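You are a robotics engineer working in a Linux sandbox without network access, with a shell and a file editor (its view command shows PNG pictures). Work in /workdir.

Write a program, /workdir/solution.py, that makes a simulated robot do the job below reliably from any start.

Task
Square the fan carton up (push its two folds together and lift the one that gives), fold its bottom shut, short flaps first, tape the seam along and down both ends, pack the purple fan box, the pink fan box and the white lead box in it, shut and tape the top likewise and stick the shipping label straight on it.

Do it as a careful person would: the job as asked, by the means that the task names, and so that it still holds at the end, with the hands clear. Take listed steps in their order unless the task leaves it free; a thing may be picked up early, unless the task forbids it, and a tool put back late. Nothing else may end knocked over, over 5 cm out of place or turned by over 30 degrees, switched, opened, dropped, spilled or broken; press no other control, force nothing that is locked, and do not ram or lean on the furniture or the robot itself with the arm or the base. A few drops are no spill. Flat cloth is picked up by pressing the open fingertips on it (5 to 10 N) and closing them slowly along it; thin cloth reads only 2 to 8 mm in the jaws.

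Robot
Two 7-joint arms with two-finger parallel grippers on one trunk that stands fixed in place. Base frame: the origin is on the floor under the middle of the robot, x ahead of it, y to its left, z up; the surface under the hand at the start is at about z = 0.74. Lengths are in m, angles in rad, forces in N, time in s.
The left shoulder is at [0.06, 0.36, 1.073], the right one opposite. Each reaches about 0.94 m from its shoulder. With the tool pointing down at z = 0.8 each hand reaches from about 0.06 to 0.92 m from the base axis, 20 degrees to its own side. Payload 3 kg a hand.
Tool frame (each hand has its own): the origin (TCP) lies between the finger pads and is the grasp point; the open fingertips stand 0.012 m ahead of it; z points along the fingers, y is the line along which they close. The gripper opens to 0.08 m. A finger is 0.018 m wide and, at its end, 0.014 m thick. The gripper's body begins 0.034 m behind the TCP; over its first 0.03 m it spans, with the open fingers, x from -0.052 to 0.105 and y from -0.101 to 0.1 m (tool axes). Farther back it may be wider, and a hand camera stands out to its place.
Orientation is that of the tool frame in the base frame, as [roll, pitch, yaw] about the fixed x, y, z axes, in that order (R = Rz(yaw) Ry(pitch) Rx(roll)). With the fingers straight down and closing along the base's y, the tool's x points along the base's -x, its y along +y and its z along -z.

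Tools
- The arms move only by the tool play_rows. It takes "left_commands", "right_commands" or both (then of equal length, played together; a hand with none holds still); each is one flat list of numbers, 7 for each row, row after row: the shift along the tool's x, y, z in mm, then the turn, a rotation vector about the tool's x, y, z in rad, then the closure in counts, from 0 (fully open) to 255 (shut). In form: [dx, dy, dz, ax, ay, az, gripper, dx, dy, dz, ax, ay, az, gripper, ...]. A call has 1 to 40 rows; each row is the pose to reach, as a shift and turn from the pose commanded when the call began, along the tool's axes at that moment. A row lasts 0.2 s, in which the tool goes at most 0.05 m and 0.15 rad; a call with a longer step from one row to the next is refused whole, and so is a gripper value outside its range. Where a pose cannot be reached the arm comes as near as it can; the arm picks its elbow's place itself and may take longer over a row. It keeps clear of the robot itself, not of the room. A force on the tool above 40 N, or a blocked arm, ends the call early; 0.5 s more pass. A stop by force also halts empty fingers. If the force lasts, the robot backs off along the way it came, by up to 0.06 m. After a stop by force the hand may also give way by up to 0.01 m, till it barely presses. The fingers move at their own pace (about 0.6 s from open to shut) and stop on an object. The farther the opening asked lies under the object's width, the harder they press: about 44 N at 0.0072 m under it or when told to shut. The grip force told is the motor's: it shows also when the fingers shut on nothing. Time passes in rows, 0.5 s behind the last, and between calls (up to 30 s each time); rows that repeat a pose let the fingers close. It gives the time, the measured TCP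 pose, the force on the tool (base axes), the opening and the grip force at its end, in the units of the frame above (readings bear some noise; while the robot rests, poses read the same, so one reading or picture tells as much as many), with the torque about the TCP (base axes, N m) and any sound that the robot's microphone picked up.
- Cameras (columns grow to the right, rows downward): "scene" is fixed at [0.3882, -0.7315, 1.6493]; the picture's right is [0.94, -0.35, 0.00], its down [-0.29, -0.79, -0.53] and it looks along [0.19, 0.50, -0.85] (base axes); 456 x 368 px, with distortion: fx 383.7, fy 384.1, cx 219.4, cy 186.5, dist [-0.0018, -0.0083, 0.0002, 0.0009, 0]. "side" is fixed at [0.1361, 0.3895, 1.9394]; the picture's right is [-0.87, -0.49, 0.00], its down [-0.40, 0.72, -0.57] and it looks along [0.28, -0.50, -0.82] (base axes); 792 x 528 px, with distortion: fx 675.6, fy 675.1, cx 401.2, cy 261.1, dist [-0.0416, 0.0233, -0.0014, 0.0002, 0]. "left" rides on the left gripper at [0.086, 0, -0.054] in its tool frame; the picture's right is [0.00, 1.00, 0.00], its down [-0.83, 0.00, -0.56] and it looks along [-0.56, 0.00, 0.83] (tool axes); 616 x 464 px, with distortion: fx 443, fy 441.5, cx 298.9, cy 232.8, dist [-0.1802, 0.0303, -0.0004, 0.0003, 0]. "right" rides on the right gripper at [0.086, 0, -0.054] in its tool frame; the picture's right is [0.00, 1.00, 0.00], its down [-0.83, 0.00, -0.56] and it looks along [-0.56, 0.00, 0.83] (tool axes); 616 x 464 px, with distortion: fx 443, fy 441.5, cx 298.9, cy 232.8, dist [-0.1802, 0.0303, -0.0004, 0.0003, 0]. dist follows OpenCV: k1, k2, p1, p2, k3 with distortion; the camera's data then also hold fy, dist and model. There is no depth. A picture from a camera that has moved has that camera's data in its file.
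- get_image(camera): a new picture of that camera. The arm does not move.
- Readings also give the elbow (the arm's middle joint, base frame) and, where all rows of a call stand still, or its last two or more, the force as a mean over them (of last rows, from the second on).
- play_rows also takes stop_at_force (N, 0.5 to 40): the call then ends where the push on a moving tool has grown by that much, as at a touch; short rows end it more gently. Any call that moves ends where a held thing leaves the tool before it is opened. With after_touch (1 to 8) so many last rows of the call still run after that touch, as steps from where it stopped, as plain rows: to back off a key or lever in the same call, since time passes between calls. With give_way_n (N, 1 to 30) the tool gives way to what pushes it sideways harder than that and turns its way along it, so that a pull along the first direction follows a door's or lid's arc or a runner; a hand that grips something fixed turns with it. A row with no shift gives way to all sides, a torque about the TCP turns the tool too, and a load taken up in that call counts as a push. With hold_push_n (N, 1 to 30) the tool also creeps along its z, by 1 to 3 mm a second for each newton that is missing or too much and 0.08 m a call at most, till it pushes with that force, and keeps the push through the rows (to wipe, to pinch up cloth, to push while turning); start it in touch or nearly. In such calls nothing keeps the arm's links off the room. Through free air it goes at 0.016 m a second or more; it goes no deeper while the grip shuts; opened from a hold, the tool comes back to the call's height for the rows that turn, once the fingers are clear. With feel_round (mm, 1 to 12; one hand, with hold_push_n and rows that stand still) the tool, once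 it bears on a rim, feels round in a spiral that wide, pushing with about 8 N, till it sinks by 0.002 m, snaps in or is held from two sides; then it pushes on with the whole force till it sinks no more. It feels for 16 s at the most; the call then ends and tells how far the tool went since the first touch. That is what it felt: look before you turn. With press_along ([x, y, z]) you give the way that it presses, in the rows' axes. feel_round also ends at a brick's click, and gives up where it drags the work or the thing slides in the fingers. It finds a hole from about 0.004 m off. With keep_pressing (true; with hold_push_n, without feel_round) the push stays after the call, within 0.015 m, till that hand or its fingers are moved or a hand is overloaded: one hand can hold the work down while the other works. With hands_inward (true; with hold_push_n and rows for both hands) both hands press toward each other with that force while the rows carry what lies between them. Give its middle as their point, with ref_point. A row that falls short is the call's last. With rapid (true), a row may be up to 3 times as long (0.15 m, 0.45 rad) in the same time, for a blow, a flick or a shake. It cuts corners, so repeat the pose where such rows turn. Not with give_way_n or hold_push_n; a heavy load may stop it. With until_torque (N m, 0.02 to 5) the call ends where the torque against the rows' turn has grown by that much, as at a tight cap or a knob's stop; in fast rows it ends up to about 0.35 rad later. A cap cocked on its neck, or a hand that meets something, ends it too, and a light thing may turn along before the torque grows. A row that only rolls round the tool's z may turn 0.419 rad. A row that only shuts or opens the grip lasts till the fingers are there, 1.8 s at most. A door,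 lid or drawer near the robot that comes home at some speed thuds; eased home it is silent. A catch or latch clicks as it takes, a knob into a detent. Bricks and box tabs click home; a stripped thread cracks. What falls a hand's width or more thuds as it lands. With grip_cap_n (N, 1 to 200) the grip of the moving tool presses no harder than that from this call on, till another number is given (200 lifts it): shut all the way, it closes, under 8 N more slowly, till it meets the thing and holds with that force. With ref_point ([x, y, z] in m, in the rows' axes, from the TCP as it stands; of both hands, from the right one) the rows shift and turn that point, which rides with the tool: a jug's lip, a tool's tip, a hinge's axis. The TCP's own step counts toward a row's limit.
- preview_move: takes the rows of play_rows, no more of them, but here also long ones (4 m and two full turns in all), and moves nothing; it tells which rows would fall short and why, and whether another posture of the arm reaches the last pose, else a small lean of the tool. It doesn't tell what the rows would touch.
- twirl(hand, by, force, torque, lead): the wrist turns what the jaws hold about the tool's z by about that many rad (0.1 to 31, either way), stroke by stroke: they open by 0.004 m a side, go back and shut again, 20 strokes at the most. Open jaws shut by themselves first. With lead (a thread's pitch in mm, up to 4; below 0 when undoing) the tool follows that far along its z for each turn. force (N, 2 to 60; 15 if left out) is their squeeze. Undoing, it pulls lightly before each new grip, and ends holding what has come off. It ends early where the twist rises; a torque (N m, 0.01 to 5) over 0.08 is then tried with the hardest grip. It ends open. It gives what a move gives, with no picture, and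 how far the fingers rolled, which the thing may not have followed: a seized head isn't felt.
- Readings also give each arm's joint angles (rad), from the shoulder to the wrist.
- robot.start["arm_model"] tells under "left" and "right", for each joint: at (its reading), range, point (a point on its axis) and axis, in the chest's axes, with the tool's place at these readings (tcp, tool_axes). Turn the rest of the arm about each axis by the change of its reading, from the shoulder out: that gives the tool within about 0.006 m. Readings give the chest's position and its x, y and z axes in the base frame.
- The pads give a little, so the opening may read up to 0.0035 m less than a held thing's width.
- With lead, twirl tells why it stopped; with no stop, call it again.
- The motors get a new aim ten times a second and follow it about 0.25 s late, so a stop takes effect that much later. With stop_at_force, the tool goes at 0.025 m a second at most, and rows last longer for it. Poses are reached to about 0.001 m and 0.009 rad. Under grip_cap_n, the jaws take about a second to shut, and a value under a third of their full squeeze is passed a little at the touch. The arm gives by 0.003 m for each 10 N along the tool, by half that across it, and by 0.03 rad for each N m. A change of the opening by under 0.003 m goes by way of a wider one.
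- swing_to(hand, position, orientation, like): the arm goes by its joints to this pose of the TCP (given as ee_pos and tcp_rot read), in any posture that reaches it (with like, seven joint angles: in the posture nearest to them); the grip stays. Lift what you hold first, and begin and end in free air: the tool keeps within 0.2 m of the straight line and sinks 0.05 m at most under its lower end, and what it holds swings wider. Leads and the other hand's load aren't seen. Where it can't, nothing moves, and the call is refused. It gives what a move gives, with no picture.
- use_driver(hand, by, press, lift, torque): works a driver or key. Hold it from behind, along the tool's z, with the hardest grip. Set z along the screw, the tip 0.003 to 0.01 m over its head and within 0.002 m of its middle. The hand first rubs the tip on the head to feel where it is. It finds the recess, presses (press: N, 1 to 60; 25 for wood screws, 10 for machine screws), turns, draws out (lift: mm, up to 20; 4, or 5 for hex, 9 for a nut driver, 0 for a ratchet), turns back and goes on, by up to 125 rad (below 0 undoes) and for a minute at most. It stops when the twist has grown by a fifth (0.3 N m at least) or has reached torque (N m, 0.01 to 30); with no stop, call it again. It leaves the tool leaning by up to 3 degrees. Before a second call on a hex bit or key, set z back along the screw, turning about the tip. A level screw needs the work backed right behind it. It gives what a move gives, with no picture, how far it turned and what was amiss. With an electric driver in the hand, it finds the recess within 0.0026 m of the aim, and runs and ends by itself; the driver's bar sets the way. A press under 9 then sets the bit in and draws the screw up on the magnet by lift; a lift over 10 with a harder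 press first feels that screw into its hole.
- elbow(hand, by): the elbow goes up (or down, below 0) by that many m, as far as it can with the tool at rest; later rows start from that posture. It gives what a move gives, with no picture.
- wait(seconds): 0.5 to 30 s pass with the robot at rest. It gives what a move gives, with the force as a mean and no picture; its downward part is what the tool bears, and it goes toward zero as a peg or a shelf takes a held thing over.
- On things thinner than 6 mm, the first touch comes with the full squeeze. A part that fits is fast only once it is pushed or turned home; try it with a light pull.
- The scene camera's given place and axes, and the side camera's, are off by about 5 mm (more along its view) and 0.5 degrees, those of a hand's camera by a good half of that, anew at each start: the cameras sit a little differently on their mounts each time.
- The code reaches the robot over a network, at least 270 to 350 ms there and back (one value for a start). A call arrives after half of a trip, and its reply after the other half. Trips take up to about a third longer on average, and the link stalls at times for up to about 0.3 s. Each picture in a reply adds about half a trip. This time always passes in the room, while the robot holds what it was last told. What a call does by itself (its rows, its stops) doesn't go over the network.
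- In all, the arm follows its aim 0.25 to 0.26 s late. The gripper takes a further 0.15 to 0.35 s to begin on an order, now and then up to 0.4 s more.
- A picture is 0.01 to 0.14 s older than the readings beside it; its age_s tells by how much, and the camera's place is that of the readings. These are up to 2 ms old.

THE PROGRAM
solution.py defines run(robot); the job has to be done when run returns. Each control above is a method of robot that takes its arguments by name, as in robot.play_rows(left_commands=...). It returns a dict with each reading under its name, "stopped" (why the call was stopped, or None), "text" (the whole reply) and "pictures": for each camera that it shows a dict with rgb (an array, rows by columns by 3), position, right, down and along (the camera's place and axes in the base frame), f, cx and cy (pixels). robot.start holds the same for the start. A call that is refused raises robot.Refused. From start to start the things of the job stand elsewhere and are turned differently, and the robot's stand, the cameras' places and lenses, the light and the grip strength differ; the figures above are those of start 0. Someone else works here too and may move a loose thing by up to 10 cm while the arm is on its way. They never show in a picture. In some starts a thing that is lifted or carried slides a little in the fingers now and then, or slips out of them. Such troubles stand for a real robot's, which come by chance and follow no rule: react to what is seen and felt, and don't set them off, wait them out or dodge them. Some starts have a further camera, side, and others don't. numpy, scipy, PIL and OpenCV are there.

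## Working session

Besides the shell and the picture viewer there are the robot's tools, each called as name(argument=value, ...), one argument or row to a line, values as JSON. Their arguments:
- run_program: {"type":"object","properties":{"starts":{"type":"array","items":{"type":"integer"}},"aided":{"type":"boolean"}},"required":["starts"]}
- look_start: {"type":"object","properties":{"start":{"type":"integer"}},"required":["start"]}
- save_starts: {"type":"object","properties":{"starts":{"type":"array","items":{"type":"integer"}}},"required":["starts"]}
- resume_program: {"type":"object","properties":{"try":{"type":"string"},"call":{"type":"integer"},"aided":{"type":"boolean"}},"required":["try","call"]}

Start 0 reads:
t: 0.0
left_ee_pos: [0.5981, 0.1425, 1.1059]
left_tcp_rot: [-3.141, 0.0, 3.142]
left_force: [0.1, -0.1, -1.1]
left_moment: [-0.01, -0.02, 0.0]
left_finger_gap: 0.0803
left_grasp_force: 0.1
left_joint angles: [0.312, 0.073, 0.073, 1.885, -0.005, 1.183, 0.387]
left_elbow: [0.1587, 0.3249, 1.3835]
right_ee_pos: [0.5841, -0.3773, 1.0425]
right_tcp_rot: [-3.141, 0.0, 3.142]
right_force: [0.1, -0.5, -0.5]
right_moment: [0.01, 0.02, -0.02]
right_finger_gap: 0.08
right_grasp_force: 0.1
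right_joint angles: [-0.035, -0.038, 0.0, 2.19, 0.0, 0.988, -0.033]
right_elbow: [0.1294, -0.3635, 1.3919]
chest position: [-0.0, 0.0002, 1.073]
chest axes: [[1.0, -0.0002, 0.0], [0.0002, 1.0, 0.0], [0.0, 0.0, 1.0]]
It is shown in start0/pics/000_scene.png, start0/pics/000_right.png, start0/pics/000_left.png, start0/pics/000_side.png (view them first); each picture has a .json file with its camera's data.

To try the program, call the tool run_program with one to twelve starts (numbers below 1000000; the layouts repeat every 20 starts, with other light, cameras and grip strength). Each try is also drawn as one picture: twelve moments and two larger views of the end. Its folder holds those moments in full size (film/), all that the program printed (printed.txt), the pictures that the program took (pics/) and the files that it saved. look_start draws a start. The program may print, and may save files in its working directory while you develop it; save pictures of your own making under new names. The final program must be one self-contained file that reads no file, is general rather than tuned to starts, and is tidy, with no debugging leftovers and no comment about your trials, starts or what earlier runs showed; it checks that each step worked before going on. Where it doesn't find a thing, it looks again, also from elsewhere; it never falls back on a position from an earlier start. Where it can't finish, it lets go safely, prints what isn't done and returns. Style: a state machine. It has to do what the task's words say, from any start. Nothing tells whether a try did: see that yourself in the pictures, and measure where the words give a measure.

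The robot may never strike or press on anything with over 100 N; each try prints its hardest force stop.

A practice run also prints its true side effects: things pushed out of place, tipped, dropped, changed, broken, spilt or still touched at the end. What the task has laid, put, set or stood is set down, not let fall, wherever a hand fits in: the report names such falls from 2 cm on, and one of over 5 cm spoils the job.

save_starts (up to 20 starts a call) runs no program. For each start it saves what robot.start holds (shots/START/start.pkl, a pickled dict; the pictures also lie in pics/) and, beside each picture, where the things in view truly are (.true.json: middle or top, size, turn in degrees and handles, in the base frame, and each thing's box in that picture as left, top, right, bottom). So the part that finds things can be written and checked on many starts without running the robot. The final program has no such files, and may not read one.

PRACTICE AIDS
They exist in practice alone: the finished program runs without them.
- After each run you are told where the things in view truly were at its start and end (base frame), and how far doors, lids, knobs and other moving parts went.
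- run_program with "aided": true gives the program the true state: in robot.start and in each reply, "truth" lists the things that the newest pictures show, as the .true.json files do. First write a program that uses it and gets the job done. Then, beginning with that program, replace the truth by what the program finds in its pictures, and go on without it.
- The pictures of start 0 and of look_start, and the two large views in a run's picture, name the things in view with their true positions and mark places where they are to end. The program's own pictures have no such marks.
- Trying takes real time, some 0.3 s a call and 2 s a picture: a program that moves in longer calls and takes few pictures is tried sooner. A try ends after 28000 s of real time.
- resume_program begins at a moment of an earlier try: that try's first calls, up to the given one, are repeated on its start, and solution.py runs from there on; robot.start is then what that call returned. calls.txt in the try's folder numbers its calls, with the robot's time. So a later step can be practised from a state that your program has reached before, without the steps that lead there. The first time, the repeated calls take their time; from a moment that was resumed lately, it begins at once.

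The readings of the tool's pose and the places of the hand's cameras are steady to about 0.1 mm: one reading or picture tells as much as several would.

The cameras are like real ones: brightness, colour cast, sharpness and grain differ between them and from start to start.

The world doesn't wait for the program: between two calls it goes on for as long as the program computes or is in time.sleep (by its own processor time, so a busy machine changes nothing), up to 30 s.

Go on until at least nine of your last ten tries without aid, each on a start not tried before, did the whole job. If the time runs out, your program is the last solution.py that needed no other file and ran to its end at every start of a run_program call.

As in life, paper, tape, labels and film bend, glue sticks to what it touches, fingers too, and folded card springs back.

```bash
cd /workdir; ls -laR . | head -50; cat start0/pics/*.json; nproc; free -g; python3 --version
```

```text
.:
total 16
drwxr-xr-x  4 agent agent 4096 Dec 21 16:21 .
drwxr-xr-x 22 root  root  4096 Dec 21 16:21 ..
drwxr-xr-x  2 agent agent 4096 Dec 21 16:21 pics
drwxr-xr-x  3 agent agent 4096 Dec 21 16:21 start0

./pics:
total 8
drwxr-xr-x 2 agent agent 4096 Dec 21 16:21 .
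drwxr-xr-x 4 agent agent 4096 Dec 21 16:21 ..

./start0:
total 12
drwxr-xr-x 3 agent agent 4096 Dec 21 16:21 .
drwxr-xr-x 4 agent agent 4096 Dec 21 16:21 ..
drwxr-xr-x 2 agent agent 4096 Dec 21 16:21 pics

./start0/pics:
total 1452
drwxr-xr-x 2 agent agent   4096 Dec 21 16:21 .
drwxr-xr-x 3 agent agent   4096 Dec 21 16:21 ..
-rw-r--r-- 1 agent agent    276 Jan  1  1970 000_left.json
-rw-r--r-- 1 agent agent 359816 Jan  1  1970 000_left.png
-rw-r--r-- 1 agent agent    277 Jan  1  1970 000_right.json
-rw-r--r-- 1 agent agent 310375 Jan  1  1970 000_right.png
-rw-r--r-- 1 agent agent    278 Jan  1  1970 000_scene.json
-rw-r--r-- 1 agent agent 247514 Jan  1  1970 000_scene.png
-rw-r--r-- 1 agent agent    278 Jan  1  1970 000_side.json
-rw-r--r-- 1 agent agent 540287 Jan  1  1970 000_side.png
{"position": [0.5113, 0.1431, 1.1601], "right": [0.0026, 1.0, -0.0012], "down": [0.8273, -0.0014, 0.5617], "along": [0.5617, -0.0025, -0.8273], "f": 443.0, "cx": 298.9, "cy": 232.8, "fy": 441.5, "dist": [-0.1802, 0.0303, -0.0004, 0.0003, 0], "model": "radial", "age_s": 0.024}{"position": [0.4983, -0.3773, 1.0971], "right": [0.0025, 1.0, -0.0011], "down": [0.8277, -0.0014, 0.5612], "along": [0.5612, -0.0023, -0.8277], "f": 443.0, "cx": 298.9, "cy": 232.8, "fy": 441.5, "dist": [-0.1802, 0.0303, -0.0004, 0.0003, 0], "model": "radial", "age_s": 0.022}{"position": [0.3882, -0.7315, 1.6493], "right": [0.9378, -0.3471, 0.0], "down": [-0.2934, -0.7927, -0.5343], "along": [0.1855, 0.5011, -0.8453], "f": 383.7, "cx": 219.4, "cy": 186.5, "fy": 384.1, "dist": [-0.0018, -0.0083, 0.0002, 0.0009, 0], "model": "radial", "age_s": 0.076}{"position": [0.1361, 0.3895, 1.9394], "right": [-0.8741, -0.4858, 0.0], "down": [-0.3999, 0.7195, -0.5678], "along": [0.2758, -0.4962, -0.8232], "f": 675.6, "cx": 401.2,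 "cy": 261.1, "fy": 675.1, "dist": [-0.0416, 0.0233, -0.0014, 0.0002, 0], "model": "radial", "age_s": 0.062}2
               total        used        free      shared  buff/cache   available
Mem:               3           0           3           0           0           3
Swap:              0           0           0
Python 3.13.15
```

View /workdir/start0/pics/000_scene.png

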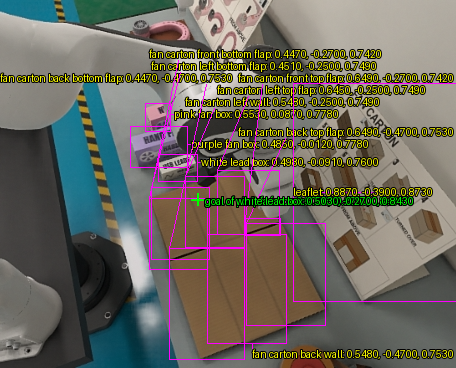

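View /workdir/start0/pics/000_side.png

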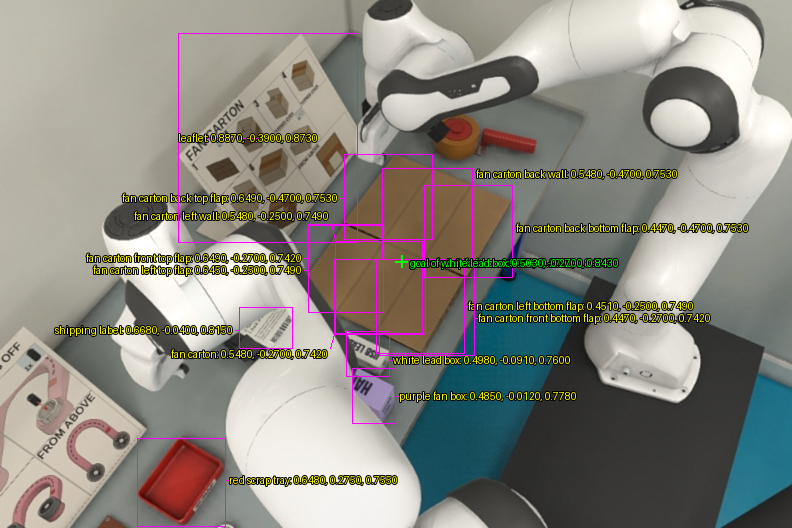

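View /workdir/start0/pics/000_left.png

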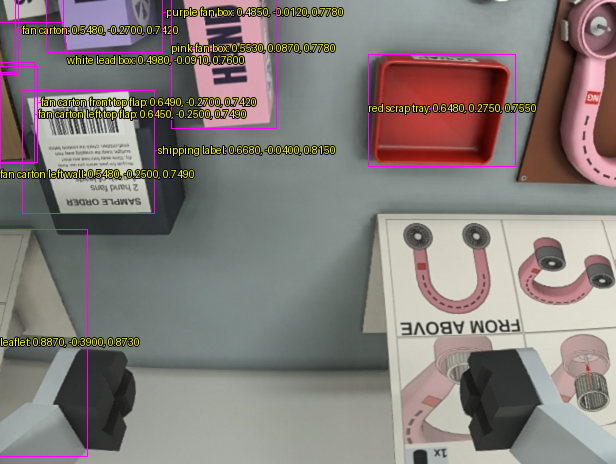

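View /workdir/start0/pics/000_right.png

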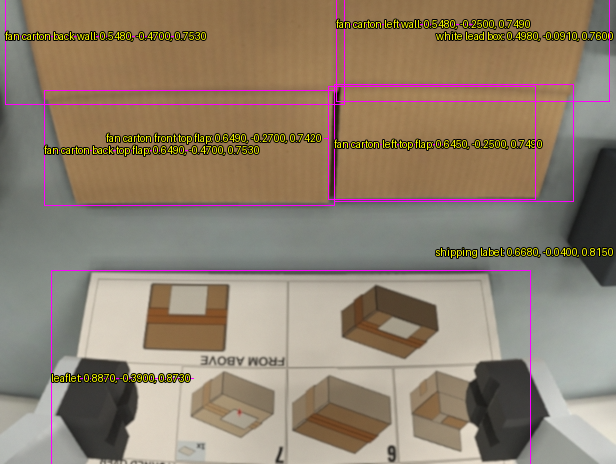

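save_starts(
  starts=[0,1,2,3,4,5,6,7,8,9,10,11,12,13,14,15,16,17,18,19],
)

```text
shots/0: start.pkl, pics/000_scene.true.json, pics/000_right.true.json, pics/000_left.true.json, pics/000_side.true.json
shots/1: start.pkl, pics/000_scene.true.json, pics/000_right.true.json, pics/000_left.true.json, pics/000_side.true.json
shots/2: start.pkl, pics/000_scene.true.json, pics/000_right.true.json, pics/000_left.true.json, pics/000_side.true.json
shots/3: start.pkl, pics/000_scene.true.json, pics/000_right.true.json, pics/000_left.true.json, pics/000_side.true.json
shots/4: start.pkl, pics/000_scene.true.json, pics/000_right.true.json, pics/000_left.true.json, pics/000_side.true.json
shots/5: start.pkl, pics/000_scene.true.json, pics/000_right.true.json, pics/000_left.true.json, pics/000_side.true.json
shots/6: start.pkl, pics/000_scene.true.json, pics/000_right.true.json, pics/000_left.true.json, pics/000_side.true.json
shots/7: start.pkl, pics/000_scene.true.json, pics/000_right.true.json, pics/000_left.true.json, pics/000_side.true.json
shots/8: start.pkl, pics/000_scene.true.json, pics/000_right.true.json, pics/000_left.true.json, pics/000_side.true.json
shots/9: start.pkl, pics/000_scene.true.json, pics/000_right.true.json, pics/000_left.true.json, pics/000_side.true.json
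shots/10: start.pkl, pics/000_scene.true.json, pics/000_right.true.json, pics/000_left.true.json, pics/000_side.true.json
shots/11: start.pkl, pics/000_scene.true.json, pics/000_right.true.json, pics/000_left.true.json, pics/000_side.true.json
shots/12: start.pkl, pics/000_scene.true.json, pics/000_right.true.json, pics/000_left.true.json, pics/000_side.true.json
shots/13: start.pkl, pics/000_scene.true.json, pics/000_right.true.json, pics/000_left.true.json, pics/000_side.true.json
shots/14: start.pkl, pics/000_scene.true.json, pics/000_right.true.json, pics/000_left.true.json, pics/000_side.true.json
shots/15: start.pkl, pics/000_scene.true.json, pics/000_right.true.json, pics/000_left.true.json, pics/000_side.true.json
shots/16: start.pkl, pics/000_scene.true.json, pics/000_right.true.json, pics/000_left.true.json, pics/000_side.true.json
shots/17: start.pkl, pics/000_scene.true.json, pics/000_right.true.json, pics/000_left.true.json, pics/000_side.true.json
shots/18: start.pkl, pics/000_scene.true.json, pics/000_right.true.json, pics/000_left.true.json, pics/000_side.true.json
shots/19: start.pkl, pics/000_scene.true.json, pics/000_right.true.json, pics/000_left.true.json, pics/000_side.true.json
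```

```bash
cd /workdir; ls shots/0 shots/0/pics shots/1/pics; for f in shots/0/pics/*.true.json; do echo $f; cat $f; echo; done; python3 -c "
import pickle
d=pickle.load(open('shots/0/start.pkl','rb'))
for k,v in d.items():
    if k=='pictures':
        for c,p in v.items(): print(c,{a:(b.shape if hasattr(b,'shape') else b) for a,b in p.items()})
    else: print(k,':',v)
"; pip list 2>/dev/null
```

```text
shots/0:
pics
start.pkl

shots/0/pics:
000_left.json
000_left.png
000_left.true.json
000_right.json
000_right.png
000_right.true.json
000_scene.json
000_scene.png
000_scene.true.json
000_side.json
000_side.png
000_side.true.json

shots/1/pics:
000_left.json
000_left.png
000_left.true.json
000_right.json
000_right.png
000_right.true.json
000_scene.json
000_scene.png
000_scene.true.json
000_side.json
000_side.png
000_side.true.json
shots/0/pics/000_left.true.json
{"time_s": 0.0, "things": [{"name": "fan carton", "centre": [0.548, -0.27, 0.742], "size": [0.24, 0.101, 0.004], "yaw": -90.0, "tilt": 0, "foot_top_z": [0.74, 0.743], "box": [-23, -12, 18, 74]}, {"name": "purple fan box", "centre": [0.485, -0.012, 0.778], "size": [0.054, 0.178, 0.076], "yaw": -90.0, "tilt": 0, "foot_top_z": [0.74, 0.816], "box": [46, -29, 162, 52]}, {"name": "fan carton inside", "top": [0.503, -0.27, 0.843], "size": [0.228, 0.188], "yaw": -90.0}, {"name": "pink fan box", "centre": [0.553, 0.087, 0.778], "size": [0.054, 0.178, 0.076], "yaw": 94.0, "tilt": 0, "foot_top_z": [0.74, 0.816], "box": [171, -34, 276, 128]}, {"name": "white lead box", "centre": [0.498, -0.091, 0.76], "size": [0.04, 0.1, 0.04], "yaw": -89.0, "tilt": 0, "foot_top_z": [0.74, 0.78], "box": [-3, -19, 63, 22]}, {"name": "shipping label", "centre": [0.668, -0.04, 0.815], "size": [0.092, 0.114, 0.0], "yaw": -90.0, "tilt": 0, "foot_top_z":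 [0.814, 0.816], "box": [22, 90, 154, 213]}, {"name": "fan carton back wall", "centre": [0.548, -0.47, 0.753], "moves": "turns", "axis": [-1.0, 0.0, 0.0], "pivot": [0.548, -0.59, 0.751], "now": 178.0, "shut_open": [90.0, 0.0]}, {"name": "fan carton back top flap", "centre": [0.649, -0.47, 0.753], "handles": [[0.692, -0.47, 0.753]], "moves": "turns", "axis": [0.0, 1.0, 0.0], "pivot": [0.599, -0.47, 0.753], "now": 0.0, "shut_open": [90.0, 0.0]}, {"name": "fan carton left wall", "centre": [0.548, -0.25, 0.749], "moves": "turns", "axis": [-1.0, 0.0, 0.0], "pivot": [0.548, -0.35, 0.751], "now": 2.0, "shut_open": [90.0, 0.0], "box": [-31, -12, 15, 72]}, {"name": "fan carton left top flap", "centre": [0.645, -0.25, 0.749], "handles": [[0.688, -0.25, 0.749]], "moves": "turns", "axis": [0.0, 1.0, -0.03], "pivot": [0.595, -0.25, 0.749], "now": 0.0, "shut_open": [90.0, 0.0], "box": [-38, 62, 34, 163]}, {"name": "fan carton front top flap", "centre": [0.649, -0.27, 0.742], "handles": [[0.692, -0.27, 0.742]], "moves": "turns", "axis": [0.0, -1.0, 0.0], "pivot": [0.599, -0.27, 0.742], "now": 0.0, "shut_open": [90.0, 0.0], "box": [-26, 66, 37, 162]}, {"name": "fan carton back bottom flap", "centre": [0.447, -0.47, 0.753], "handles": [[0.404, -0.509, 0.753]], "moves": "turns", "axis": [0.0, -1.0, 0.0], "pivot": [0.497, -0.47, 0.753], "now": 0.0, "shut_open": [90.0, 0.0]}, {"name": "fan carton left bottom flap", "centre": [0.451, -0.25, 0.749], "handles": [[0.408, -0.282, 0.75]], "moves": "turns", "axis": [0.0, -1.0, 0.03], "pivot": [0.501, -0.25, 0.749], "now": 0.0, "shut_open": [90.0, 0.0]}, {"name": "fan carton front bottom flap", "centre": [0.447, -0.27, 0.742], "handles": [[0.404, -0.231, 0.742]], "moves": "turns", "axis": [0.0, 1.0, 0.0], "pivot": [0.497, -0.27, 0.742], "now": 0.0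, "shut_open": [90.0, 0.0]}, {"name": "leaflet", "centre": [0.887, -0.39, 0.873], "size": [0.42, 0.193, 0.265], "yaw": -90.0, "tilt": 0, "foot_top_z": [0.74, 1.005], "box": [-39, 229, 87, 456]}, {"name": "red scrap tray", "centre": [0.648, 0.275, 0.755], "size": [0.12, 0.1, 0.03], "yaw": -90.0, "tilt": 0, "foot_top_z": [0.74, 0.77], "box": [368, 54, 515, 166]}]}
shots/0/pics/000_right.true.json
{"time_s": 0.0, "things": [{"name": "fan carton", "centre": [0.548, -0.27, 0.742], "size": [0.24, 0.101, 0.004], "yaw": -90.0, "tilt": 0, "foot_top_z": [0.74, 0.743]}, {"name": "purple fan box", "centre": [0.485, -0.012, 0.778], "size": [0.054, 0.178, 0.076], "yaw": -90.0, "tilt": 0, "foot_top_z": [0.74, 0.816]}, {"name": "fan carton inside", "top": [0.503, -0.27, 0.843], "size": [0.228, 0.188], "yaw": -90.0}, {"name": "pink fan box", "centre": [0.553, 0.087, 0.778], "size": [0.054, 0.178, 0.076], "yaw": 94.0, "tilt": 0, "foot_top_z": [0.74, 0.816]}, {"name": "white lead box", "centre": [0.498, -0.091, 0.76], "size": [0.04, 0.1, 0.04], "yaw": -89.0, "tilt": 0, "foot_top_z": [0.74, 0.78], "box": [618, 29, 626, 46]}, {"name": "shipping label", "centre": [0.668, -0.04, 0.815], "size": [0.092, 0.114, 0.0], "yaw": -90.0, "tilt": 0, "foot_top_z": [0.814, 0.816], "box": [624, 236, 638, 266]}, {"name": "fan carton back wall", "centre": [0.548, -0.47, 0.753], "moves": "turns", "axis": [-1.0, 0.0, 0.0], "pivot": [0.548, -0.59, 0.751], "now": 178.0, "shut_open": [90.0, 0.0], "box": [5, -34, 344, 104]}, {"name": "fan carton back top flap", "centre": [0.649, -0.47, 0.753], "handles": [[0.692, -0.47, 0.753]], "moves": "turns", "axis": [0.0, 1.0, 0.0], "pivot": [0.599, -0.47, 0.753], "now": 0.0, "shut_open": [90.0, 0.0], "box": [44, 90, 334, 205]}, {"name": "fan carton left wall", "centre": [0.548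, -0.25, 0.749], "moves": "turns", "axis": [-1.0, 0.0, 0.0], "pivot": [0.548, -0.35, 0.751], "now": 2.0, "shut_open": [90.0, 0.0], "box": [336, -34, 609, 101]}, {"name": "fan carton left top flap", "centre": [0.645, -0.25, 0.749], "handles": [[0.688, -0.25, 0.749]], "moves": "turns", "axis": [0.0, 1.0, -0.03], "pivot": [0.595, -0.25, 0.749], "now": 0.0, "shut_open": [90.0, 0.0], "box": [334, 84, 573, 201]}, {"name": "fan carton front top flap", "centre": [0.649, -0.27, 0.742], "handles": [[0.692, -0.27, 0.742]], "moves": "turns", "axis": [0.0, -1.0, 0.0], "pivot": [0.599, -0.27, 0.742], "now": 0.0, "shut_open": [90.0, 0.0], "box": [328, 86, 535, 199]}, {"name": "fan carton back bottom flap", "centre": [0.447, -0.47, 0.753], "handles": [[0.404, -0.509, 0.753]], "moves": "turns", "axis": [0.0, -1.0, 0.0], "pivot": [0.497, -0.47, 0.753], "now": 0.0, "shut_open": [90.0, 0.0]}, {"name": "fan carton left bottom flap", "centre": [0.451, -0.25, 0.749], "handles": [[0.408, -0.282, 0.75]], "moves": "turns", "axis": [0.0, -1.0, 0.03], "pivot": [0.501, -0.25, 0.749], "now": 0.0, "shut_open": [90.0, 0.0]}, {"name": "fan carton front bottom flap", "centre": [0.447, -0.27, 0.742], "handles": [[0.404, -0.231, 0.742]], "moves": "turns", "axis": [0.0, 1.0, 0.0], "pivot": [0.497, -0.27, 0.742], "now": 0.0, "shut_open": [90.0, 0.0]}, {"name": "leaflet", "centre": [0.887, -0.39, 0.873], "size": [0.42, 0.193, 0.265], "yaw": -90.0, "tilt": 0, "foot_top_z": [0.74, 1.005], "box": [51, 270, 530, 487]}, {"name": "red scrap tray", "centre": [0.648, 0.275, 0.755], "size": [0.12, 0.1, 0.03], "yaw": -90.0, "tilt": 0, "foot_top_z": [0.74, 0.77]}]}
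shots/0/pics/000_scene.true.json
{"time_s": 0.0, "things": [{"name": "fan carton", "centre": [0.548, -0.27, 0.742], "size": [0.24, 0.101, 0.004], "yaw": -90.0, "tilt": 0, "foot_top_z": [0.74, 0.743]}, {"name": "purple fan box", "centre": [0.485, -0.012, 0.778], "size": [0.054, 0.178, 0.076], "yaw": -90.0, "tilt": 0, "foot_top_z": [0.74, 0.816], "box": [130, 126, 187, 167]}, {"name": "fan carton inside", "top": [0.503, -0.27, 0.843], "size": [0.228, 0.188], "yaw": -90.0}, {"name": "pink fan box", "centre": [0.553, 0.087, 0.778], "size": [0.054, 0.178, 0.076], "yaw": 94.0, "tilt": 0, "foot_top_z": [0.74, 0.816], "box": [145, 103, 170, 131]}, {"name": "white lead box", "centre": [0.498, -0.091, 0.76], "size": [0.04, 0.1, 0.04], "yaw": -89.0, "tilt": 0, "foot_top_z": [0.74, 0.78], "box": [158, 154, 197, 181]}, {"name": "shipping label", "centre": [0.668, -0.04, 0.815], "size": [0.092, 0.114, 0.0], "yaw": -90.0, "tilt": 0, "foot_top_z": [0.814, 0.816]}, {"name": "fan carton back wall", "centre": [0.548, -0.47, 0.753], "moves": "turns", "axis": [-1.0, 0.0, 0.0], "pivot": [0.548, -0.59, 0.751], "now": 178.0, "shut_open": [90.0, 0.0], "box": [207, 234, 286, 343]}, {"name": "fan carton back top flap", "centre": [0.649, -0.47, 0.753], "handles": [[0.692, -0.47, 0.753]], "moves": "turns", "axis": [0.0, 1.0, 0.0], "pivot": [0.599, -0.47, 0.753], "now": 0.0, "shut_open": [90.0, 0.0], "box": [246, 223, 325, 325]}, {"name": "fan carton left wall", "centre": [0.548, -0.25, 0.749], "moves": "turns", "axis": [-1.0, 0.0, 0.0], "pivot": [0.548, -0.35, 0.751], "now": 2.0, "shut_open": [90.0, 0.0], "box": [185, 176, 244, 247]}, {"name": "fan carton left top flap", "centre": [0.645, -0.25, 0.749], "handles": [[0.688, -0.25, 0.749]], "moves": "turns", "axis": [0.0, 1.0, -0.03], "pivot": [0.595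, -0.25, 0.749], "now": 0.0, "shut_open": [90.0, 0.0], "box": [217, 170, 279, 234]}, {"name": "fan carton front top flap", "centre": [0.649, -0.27, 0.742], "handles": [[0.692, -0.27, 0.742]], "moves": "turns", "axis": [0.0, -1.0, 0.0], "pivot": [0.599, -0.27, 0.742], "now": 0.0, "shut_open": [90.0, 0.0], "box": [245, 218, 280, 235]}, {"name": "fan carton back bottom flap", "centre": [0.447, -0.47, 0.753], "handles": [[0.404, -0.509, 0.753]], "moves": "turns", "axis": [0.0, -1.0, 0.0], "pivot": [0.497, -0.47, 0.753], "now": 0.0, "shut_open": [90.0, 0.0], "box": [169, 248, 244, 359]}, {"name": "fan carton left bottom flap", "centre": [0.451, -0.25, 0.749], "handles": [[0.408, -0.282, 0.75]], "moves": "turns", "axis": [0.0, -1.0, 0.03], "pivot": [0.501, -0.25, 0.749], "now": 0.0, "shut_open": [90.0, 0.0], "box": [151, 187, 209, 259]}, {"name": "fan carton front bottom flap", "centre": [0.447, -0.27, 0.742], "handles": [[0.404, -0.231, 0.742]], "moves": "turns", "axis": [0.0, 1.0, 0.0], "pivot": [0.497, -0.27, 0.742], "now": 0.0, "shut_open": [90.0, 0.0], "box": [149, 198, 207, 269]}, {"name": "leaflet", "centre": [0.887, -0.39, 0.873], "size": [0.42, 0.193, 0.265], "yaw": -90.0, "tilt": 0, "foot_top_z": [0.74, 1.005], "box": [293, 83, 457, 301]}, {"name": "red scrap tray", "centre": [0.648, 0.275, 0.755], "size": [0.12, 0.1, 0.03], "yaw": -90.0, "tilt": 0, "foot_top_z": [0.74, 0.77]}]}
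shots/0/pics/000_side.true.json
{"time_s": 0.0, "things": [{"name": "fan carton", "centre": [0.548, -0.27, 0.742], "size": [0.24, 0.101, 0.004], "yaw": -90.0, "tilt": 0, "foot_top_z": [0.74, 0.743], "box": [334, 259, 425, 334]}, {"name": "purple fan box", "centre": [0.485, -0.012, 0.778], "size": [0.054, 0.178, 0.076], "yaw": -90.0, "tilt": 0, "foot_top_z": [0.74, 0.816], "box": [352, 368, 395, 423]}, {"name": "fan carton inside", "top": [0.503, -0.27, 0.843], "size": [0.228, 0.188], "yaw": -90.0}, {"name": "pink fan box", "centre": [0.553, 0.087, 0.778], "size": [0.054, 0.178, 0.076], "yaw": 94.0, "tilt": 0, "foot_top_z": [0.74, 0.816]}, {"name": "white lead box", "centre": [0.498, -0.091, 0.76], "size": [0.04, 0.1, 0.04], "yaw": -89.0, "tilt": 0, "foot_top_z": [0.74, 0.78], "box": [346, 331, 389, 376]}, {"name": "shipping label", "centre": [0.668, -0.04, 0.815], "size": [0.092, 0.114, 0.0], "yaw": -90.0, "tilt": 0, "foot_top_z": [0.814, 0.816], "box": [239, 307, 292, 348]}, {"name": "fan carton back wall", "centre": [0.548, -0.47, 0.753], "moves": "turns", "axis": [-1.0, 0.0, 0.0], "pivot": [0.548, -0.59, 0.751], "now": 178.0, "shut_open": [90.0, 0.0], "box": [382, 168, 472, 259]}, {"name": "fan carton back top flap", "centre": [0.649, -0.47, 0.753], "handles": [[0.692, -0.47, 0.753]], "moves": "turns", "axis": [0.0, 1.0, 0.0], "pivot": [0.599, -0.47, 0.753], "now": 0.0, "shut_open": [90.0, 0.0], "box": [344, 154, 432, 239]}, {"name": "fan carton left wall", "centre": [0.548, -0.25, 0.749], "moves": "turns", "axis": [-1.0, 0.0, 0.0], "pivot": [0.548, -0.35, 0.751], "now": 2.0, "shut_open": [90.0, 0.0], "box": [335, 241, 422, 333]}, {"name": "fan carton left top flap", "centre": [0.645, -0.25, 0.749], "handles": [[0.688, -0.25, 0.749]], "moves": "turns", "axis": [0.0, 1.0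, -0.03], "pivot": [0.595, -0.25, 0.749], "now": 0.0, "shut_open": [90.0, 0.0], "box": [308, 225, 383, 312]}, {"name": "fan carton front top flap", "centre": [0.649, -0.27, 0.742], "handles": [[0.692, -0.27, 0.742]], "moves": "turns", "axis": [0.0, -1.0, 0.0], "pivot": [0.599, -0.27, 0.742], "now": 0.0, "shut_open": [90.0, 0.0], "box": [308, 224, 383, 312]}, {"name": "fan carton back bottom flap", "centre": [0.447, -0.47, 0.753], "handles": [[0.404, -0.509, 0.753]], "moves": "turns", "axis": [0.0, -1.0, 0.0], "pivot": [0.497, -0.47, 0.753], "now": 0.0, "shut_open": [90.0, 0.0], "box": [424, 185, 512, 277]}, {"name": "fan carton left bottom flap", "centre": [0.451, -0.25, 0.749], "handles": [[0.408, -0.282, 0.75]], "moves": "turns", "axis": [0.0, -1.0, 0.03], "pivot": [0.501, -0.25, 0.749], "now": 0.0, "shut_open": [90.0, 0.0], "box": [376, 259, 464, 353]}, {"name": "fan carton front bottom flap", "centre": [0.447, -0.27, 0.742], "handles": [[0.404, -0.231, 0.742]], "moves": "turns", "axis": [0.0, 1.0, 0.0], "pivot": [0.497, -0.27, 0.742], "now": 0.0, "shut_open": [90.0, 0.0], "box": [379, 259, 474, 355]}, {"name": "leaflet", "centre": [0.887, -0.39, 0.873], "size": [0.42, 0.193, 0.265], "yaw": -90.0, "tilt": 0, "foot_top_z": [0.74, 1.005], "box": [178, 33, 357, 242]}, {"name": "red scrap tray", "centre": [0.648, 0.275, 0.755], "size": [0.12, 0.1, 0.03], "yaw": -90.0, "tilt": 0, "foot_top_z": [0.74, 0.77], "box": [137, 438, 225, 526]}]}
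stopped : None
text : t: 0.0
left_ee_pos: [0.5981, 0.1425, 1.1059]
left_tcp_rot: [-3.141, 0.0, 3.142]
left_force: [0.1, -0.1, -1.1]
left_moment: [-0.01, -0.02, 0.0]
left_finger_gap: 0.0803
left_grasp_force: 0.1
left_joint angles: [0.312, 0.073, 0.073, 1.885, -0.005, 1.183, 0.387]
left_elbow: [0.1587, 0.3249, 1.3835]
right_ee_pos: [0.5841, -0.3773, 1.0425]
right_tcp_rot: [-3.141, 0.0, 3.142]
right_force: [0.1, -0.5, -0.5]
right_moment: [0.01, 0.02, -0.02]
right_finger_gap: 0.08
right_grasp_force: 0.1
right_joint angles: [-0.035, -0.038, 0.0, 2.19, 0.0, 0.988, -0.033]
right_elbow: [0.1294, -0.3635, 1.3919]
chest position: [-0.0, 0.0002, 1.073]
chest axes: [[1.0, -0.0002, 0.0], [0.0002, 1.0, 0.0], [0.0, 0.0, 1.0]]
t : 0.0
left_ee_pos : [0.5981, 0.1425, 1.1059]
left_tcp_rot : [-3.141, 0.0, 3.142]
left_force : [0.1, -0.1, -1.1]
left_moment : [-0.01, -0.02, 0.0]
left_finger_gap : 0.0803
left_grasp_force : 0.1
left_joint angles : [0.312, 0.073, 0.073, 1.885, -0.005, 1.183, 0.387]
left_elbow : [0.1587, 0.3249, 1.3835]
right_ee_pos : [0.5841, -0.3773, 1.0425]
right_tcp_rot : [-3.141, 0.0, 3.142]
right_force : [0.1, -0.5, -0.5]
right_moment : [0.01, 0.02, -0.02]
right_finger_gap : 0.08
right_grasp_force : 0.1
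right_joint angles : [-0.035, -0.038, 0.0, 2.19, 0.0, 0.988, -0.033]
right_elbow : [0.1294, -0.3635, 1.3919]
chest position : [-0.0, 0.0002, 1.073]
chest axes : [[1.0, -0.0002, 0.0], [0.0002, 1.0, 0.0], [0.0, 0.0, 1.0]]
scene {'position': (3,), 'right': (3,), 'down': (3,), 'along': (3,), 'f': 383.7, 'cx': 219.4, 'cy': 186.5, 'fy': 384.1, 'dist': (5,), 'model': 'radial', 'age_s': 0.076, 'rgb': (368, 456, 3)}
right {'position': (3,), 'right': (3,), 'down': (3,), 'along': (3,), 'f': 443.0, 'cx': 298.9, 'cy': 232.8, 'fy': 441.5, 'dist': (5,), 'model': 'radial', 'age_s': 0.022, 'rgb': (464, 616, 3)}
left {'position': (3,), 'right': (3,), 'down': (3,), 'along': (3,), 'f': 443.0, 'cx': 298.9, 'cy': 232.8, 'fy': 441.5, 'dist': (5,), 'model': 'radial', 'age_s': 0.024, 'rgb': (464, 616, 3)}
side {'position': (3,), 'right': (3,), 'down': (3,), 'along': (3,), 'f': 675.6, 'cx': 401.2, 'cy': 261.1, 'fy': 675.1, 'dist': (5,), 'model': 'radial', 'age_s': 0.062, 'rgb': (528, 792, 3)}
arm_model : {'left': {'at': [0.31259, 0.07418, 0.0733, 1.88513, -0.00593, 1.18264, 0.38799], 'range': [[-2.86234, 2.86234], [-1.72788, 1.72788], [-2.86234, 2.86234], [0.10472, 3.03687], [-2.86234, 2.86234], [-0.57596, 3.12414], [-3.64774, 2.07694]], 'point': [[0.06, 0.36, 0.0], [0.06, 0.36, 0.0], [0.0823, 0.3528, 0.3151], [0.1585, 0.3218, 0.309], [0.5166, 0.176, 0.24], [0.5166, 0.176, 0.24], [0.598, 0.1427, 0.133]], 'axis': [[0.0, 0.0, -1.0], [0.3076, 0.9515, 0.0], [-0.0704, 0.0228, -0.9973], [0.3763, 0.9265, -0.0054], [-0.8568, 0.3502, 0.3786], [0.3783, 0.9257, 0.0], [0.0, 0.0, 1.0]], 'slides': [False, False, False, False, False, False, False], 'tcp': [0.598, 0.1427, 0.033], 'tool_axes': [[-1.0, 0.0001, 0.0], [0.0001, 1.0, 0.0], [0.0, 0.0, -1.0]]}, 'right': {'at': [-0.03403, -0.03805, 0.00087, 2.19126, 0.0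, 0.98855, -0.03299], 'range': [[-2.86234, 2.86234], [-1.72788, 1.72788], [-2.86234, 2.86234], [0.10472, 3.03687], [-2.86234, 2.86234], [-0.57596, 3.12414], [-3.64774, 2.07694]], 'point': [[0.06, -0.36, 0.0], [0.06, -0.36, 0.0], [0.048, -0.3596, 0.3158], [0.1304, -0.3623, 0.3189], [0.4962, -0.3745, 0.1766], [0.4962, -0.3745, 0.1766], [0.5842, -0.3774, 0.0696]], 'axis': [[0.0, 0.0, 1.0], [0.034, 0.9994, 0.0], [-0.0381, 0.0013, 0.9993], [0.0332, 0.9995, 0.0], [0.8347, -0.0277, -0.5499], [0.0332, 0.9995, 0.0], [-0.0001, 0.0, -1.0]], 'slides': [False, False, False, False, False, False, False], 'tcp': [0.5842, -0.3774, -0.0304], 'tool_axes': [[-1.0, 0.0001, 0.0001], [0.0001, 1.0, 0.0], [-0.0001, 0.0, -1.0]]}}
```

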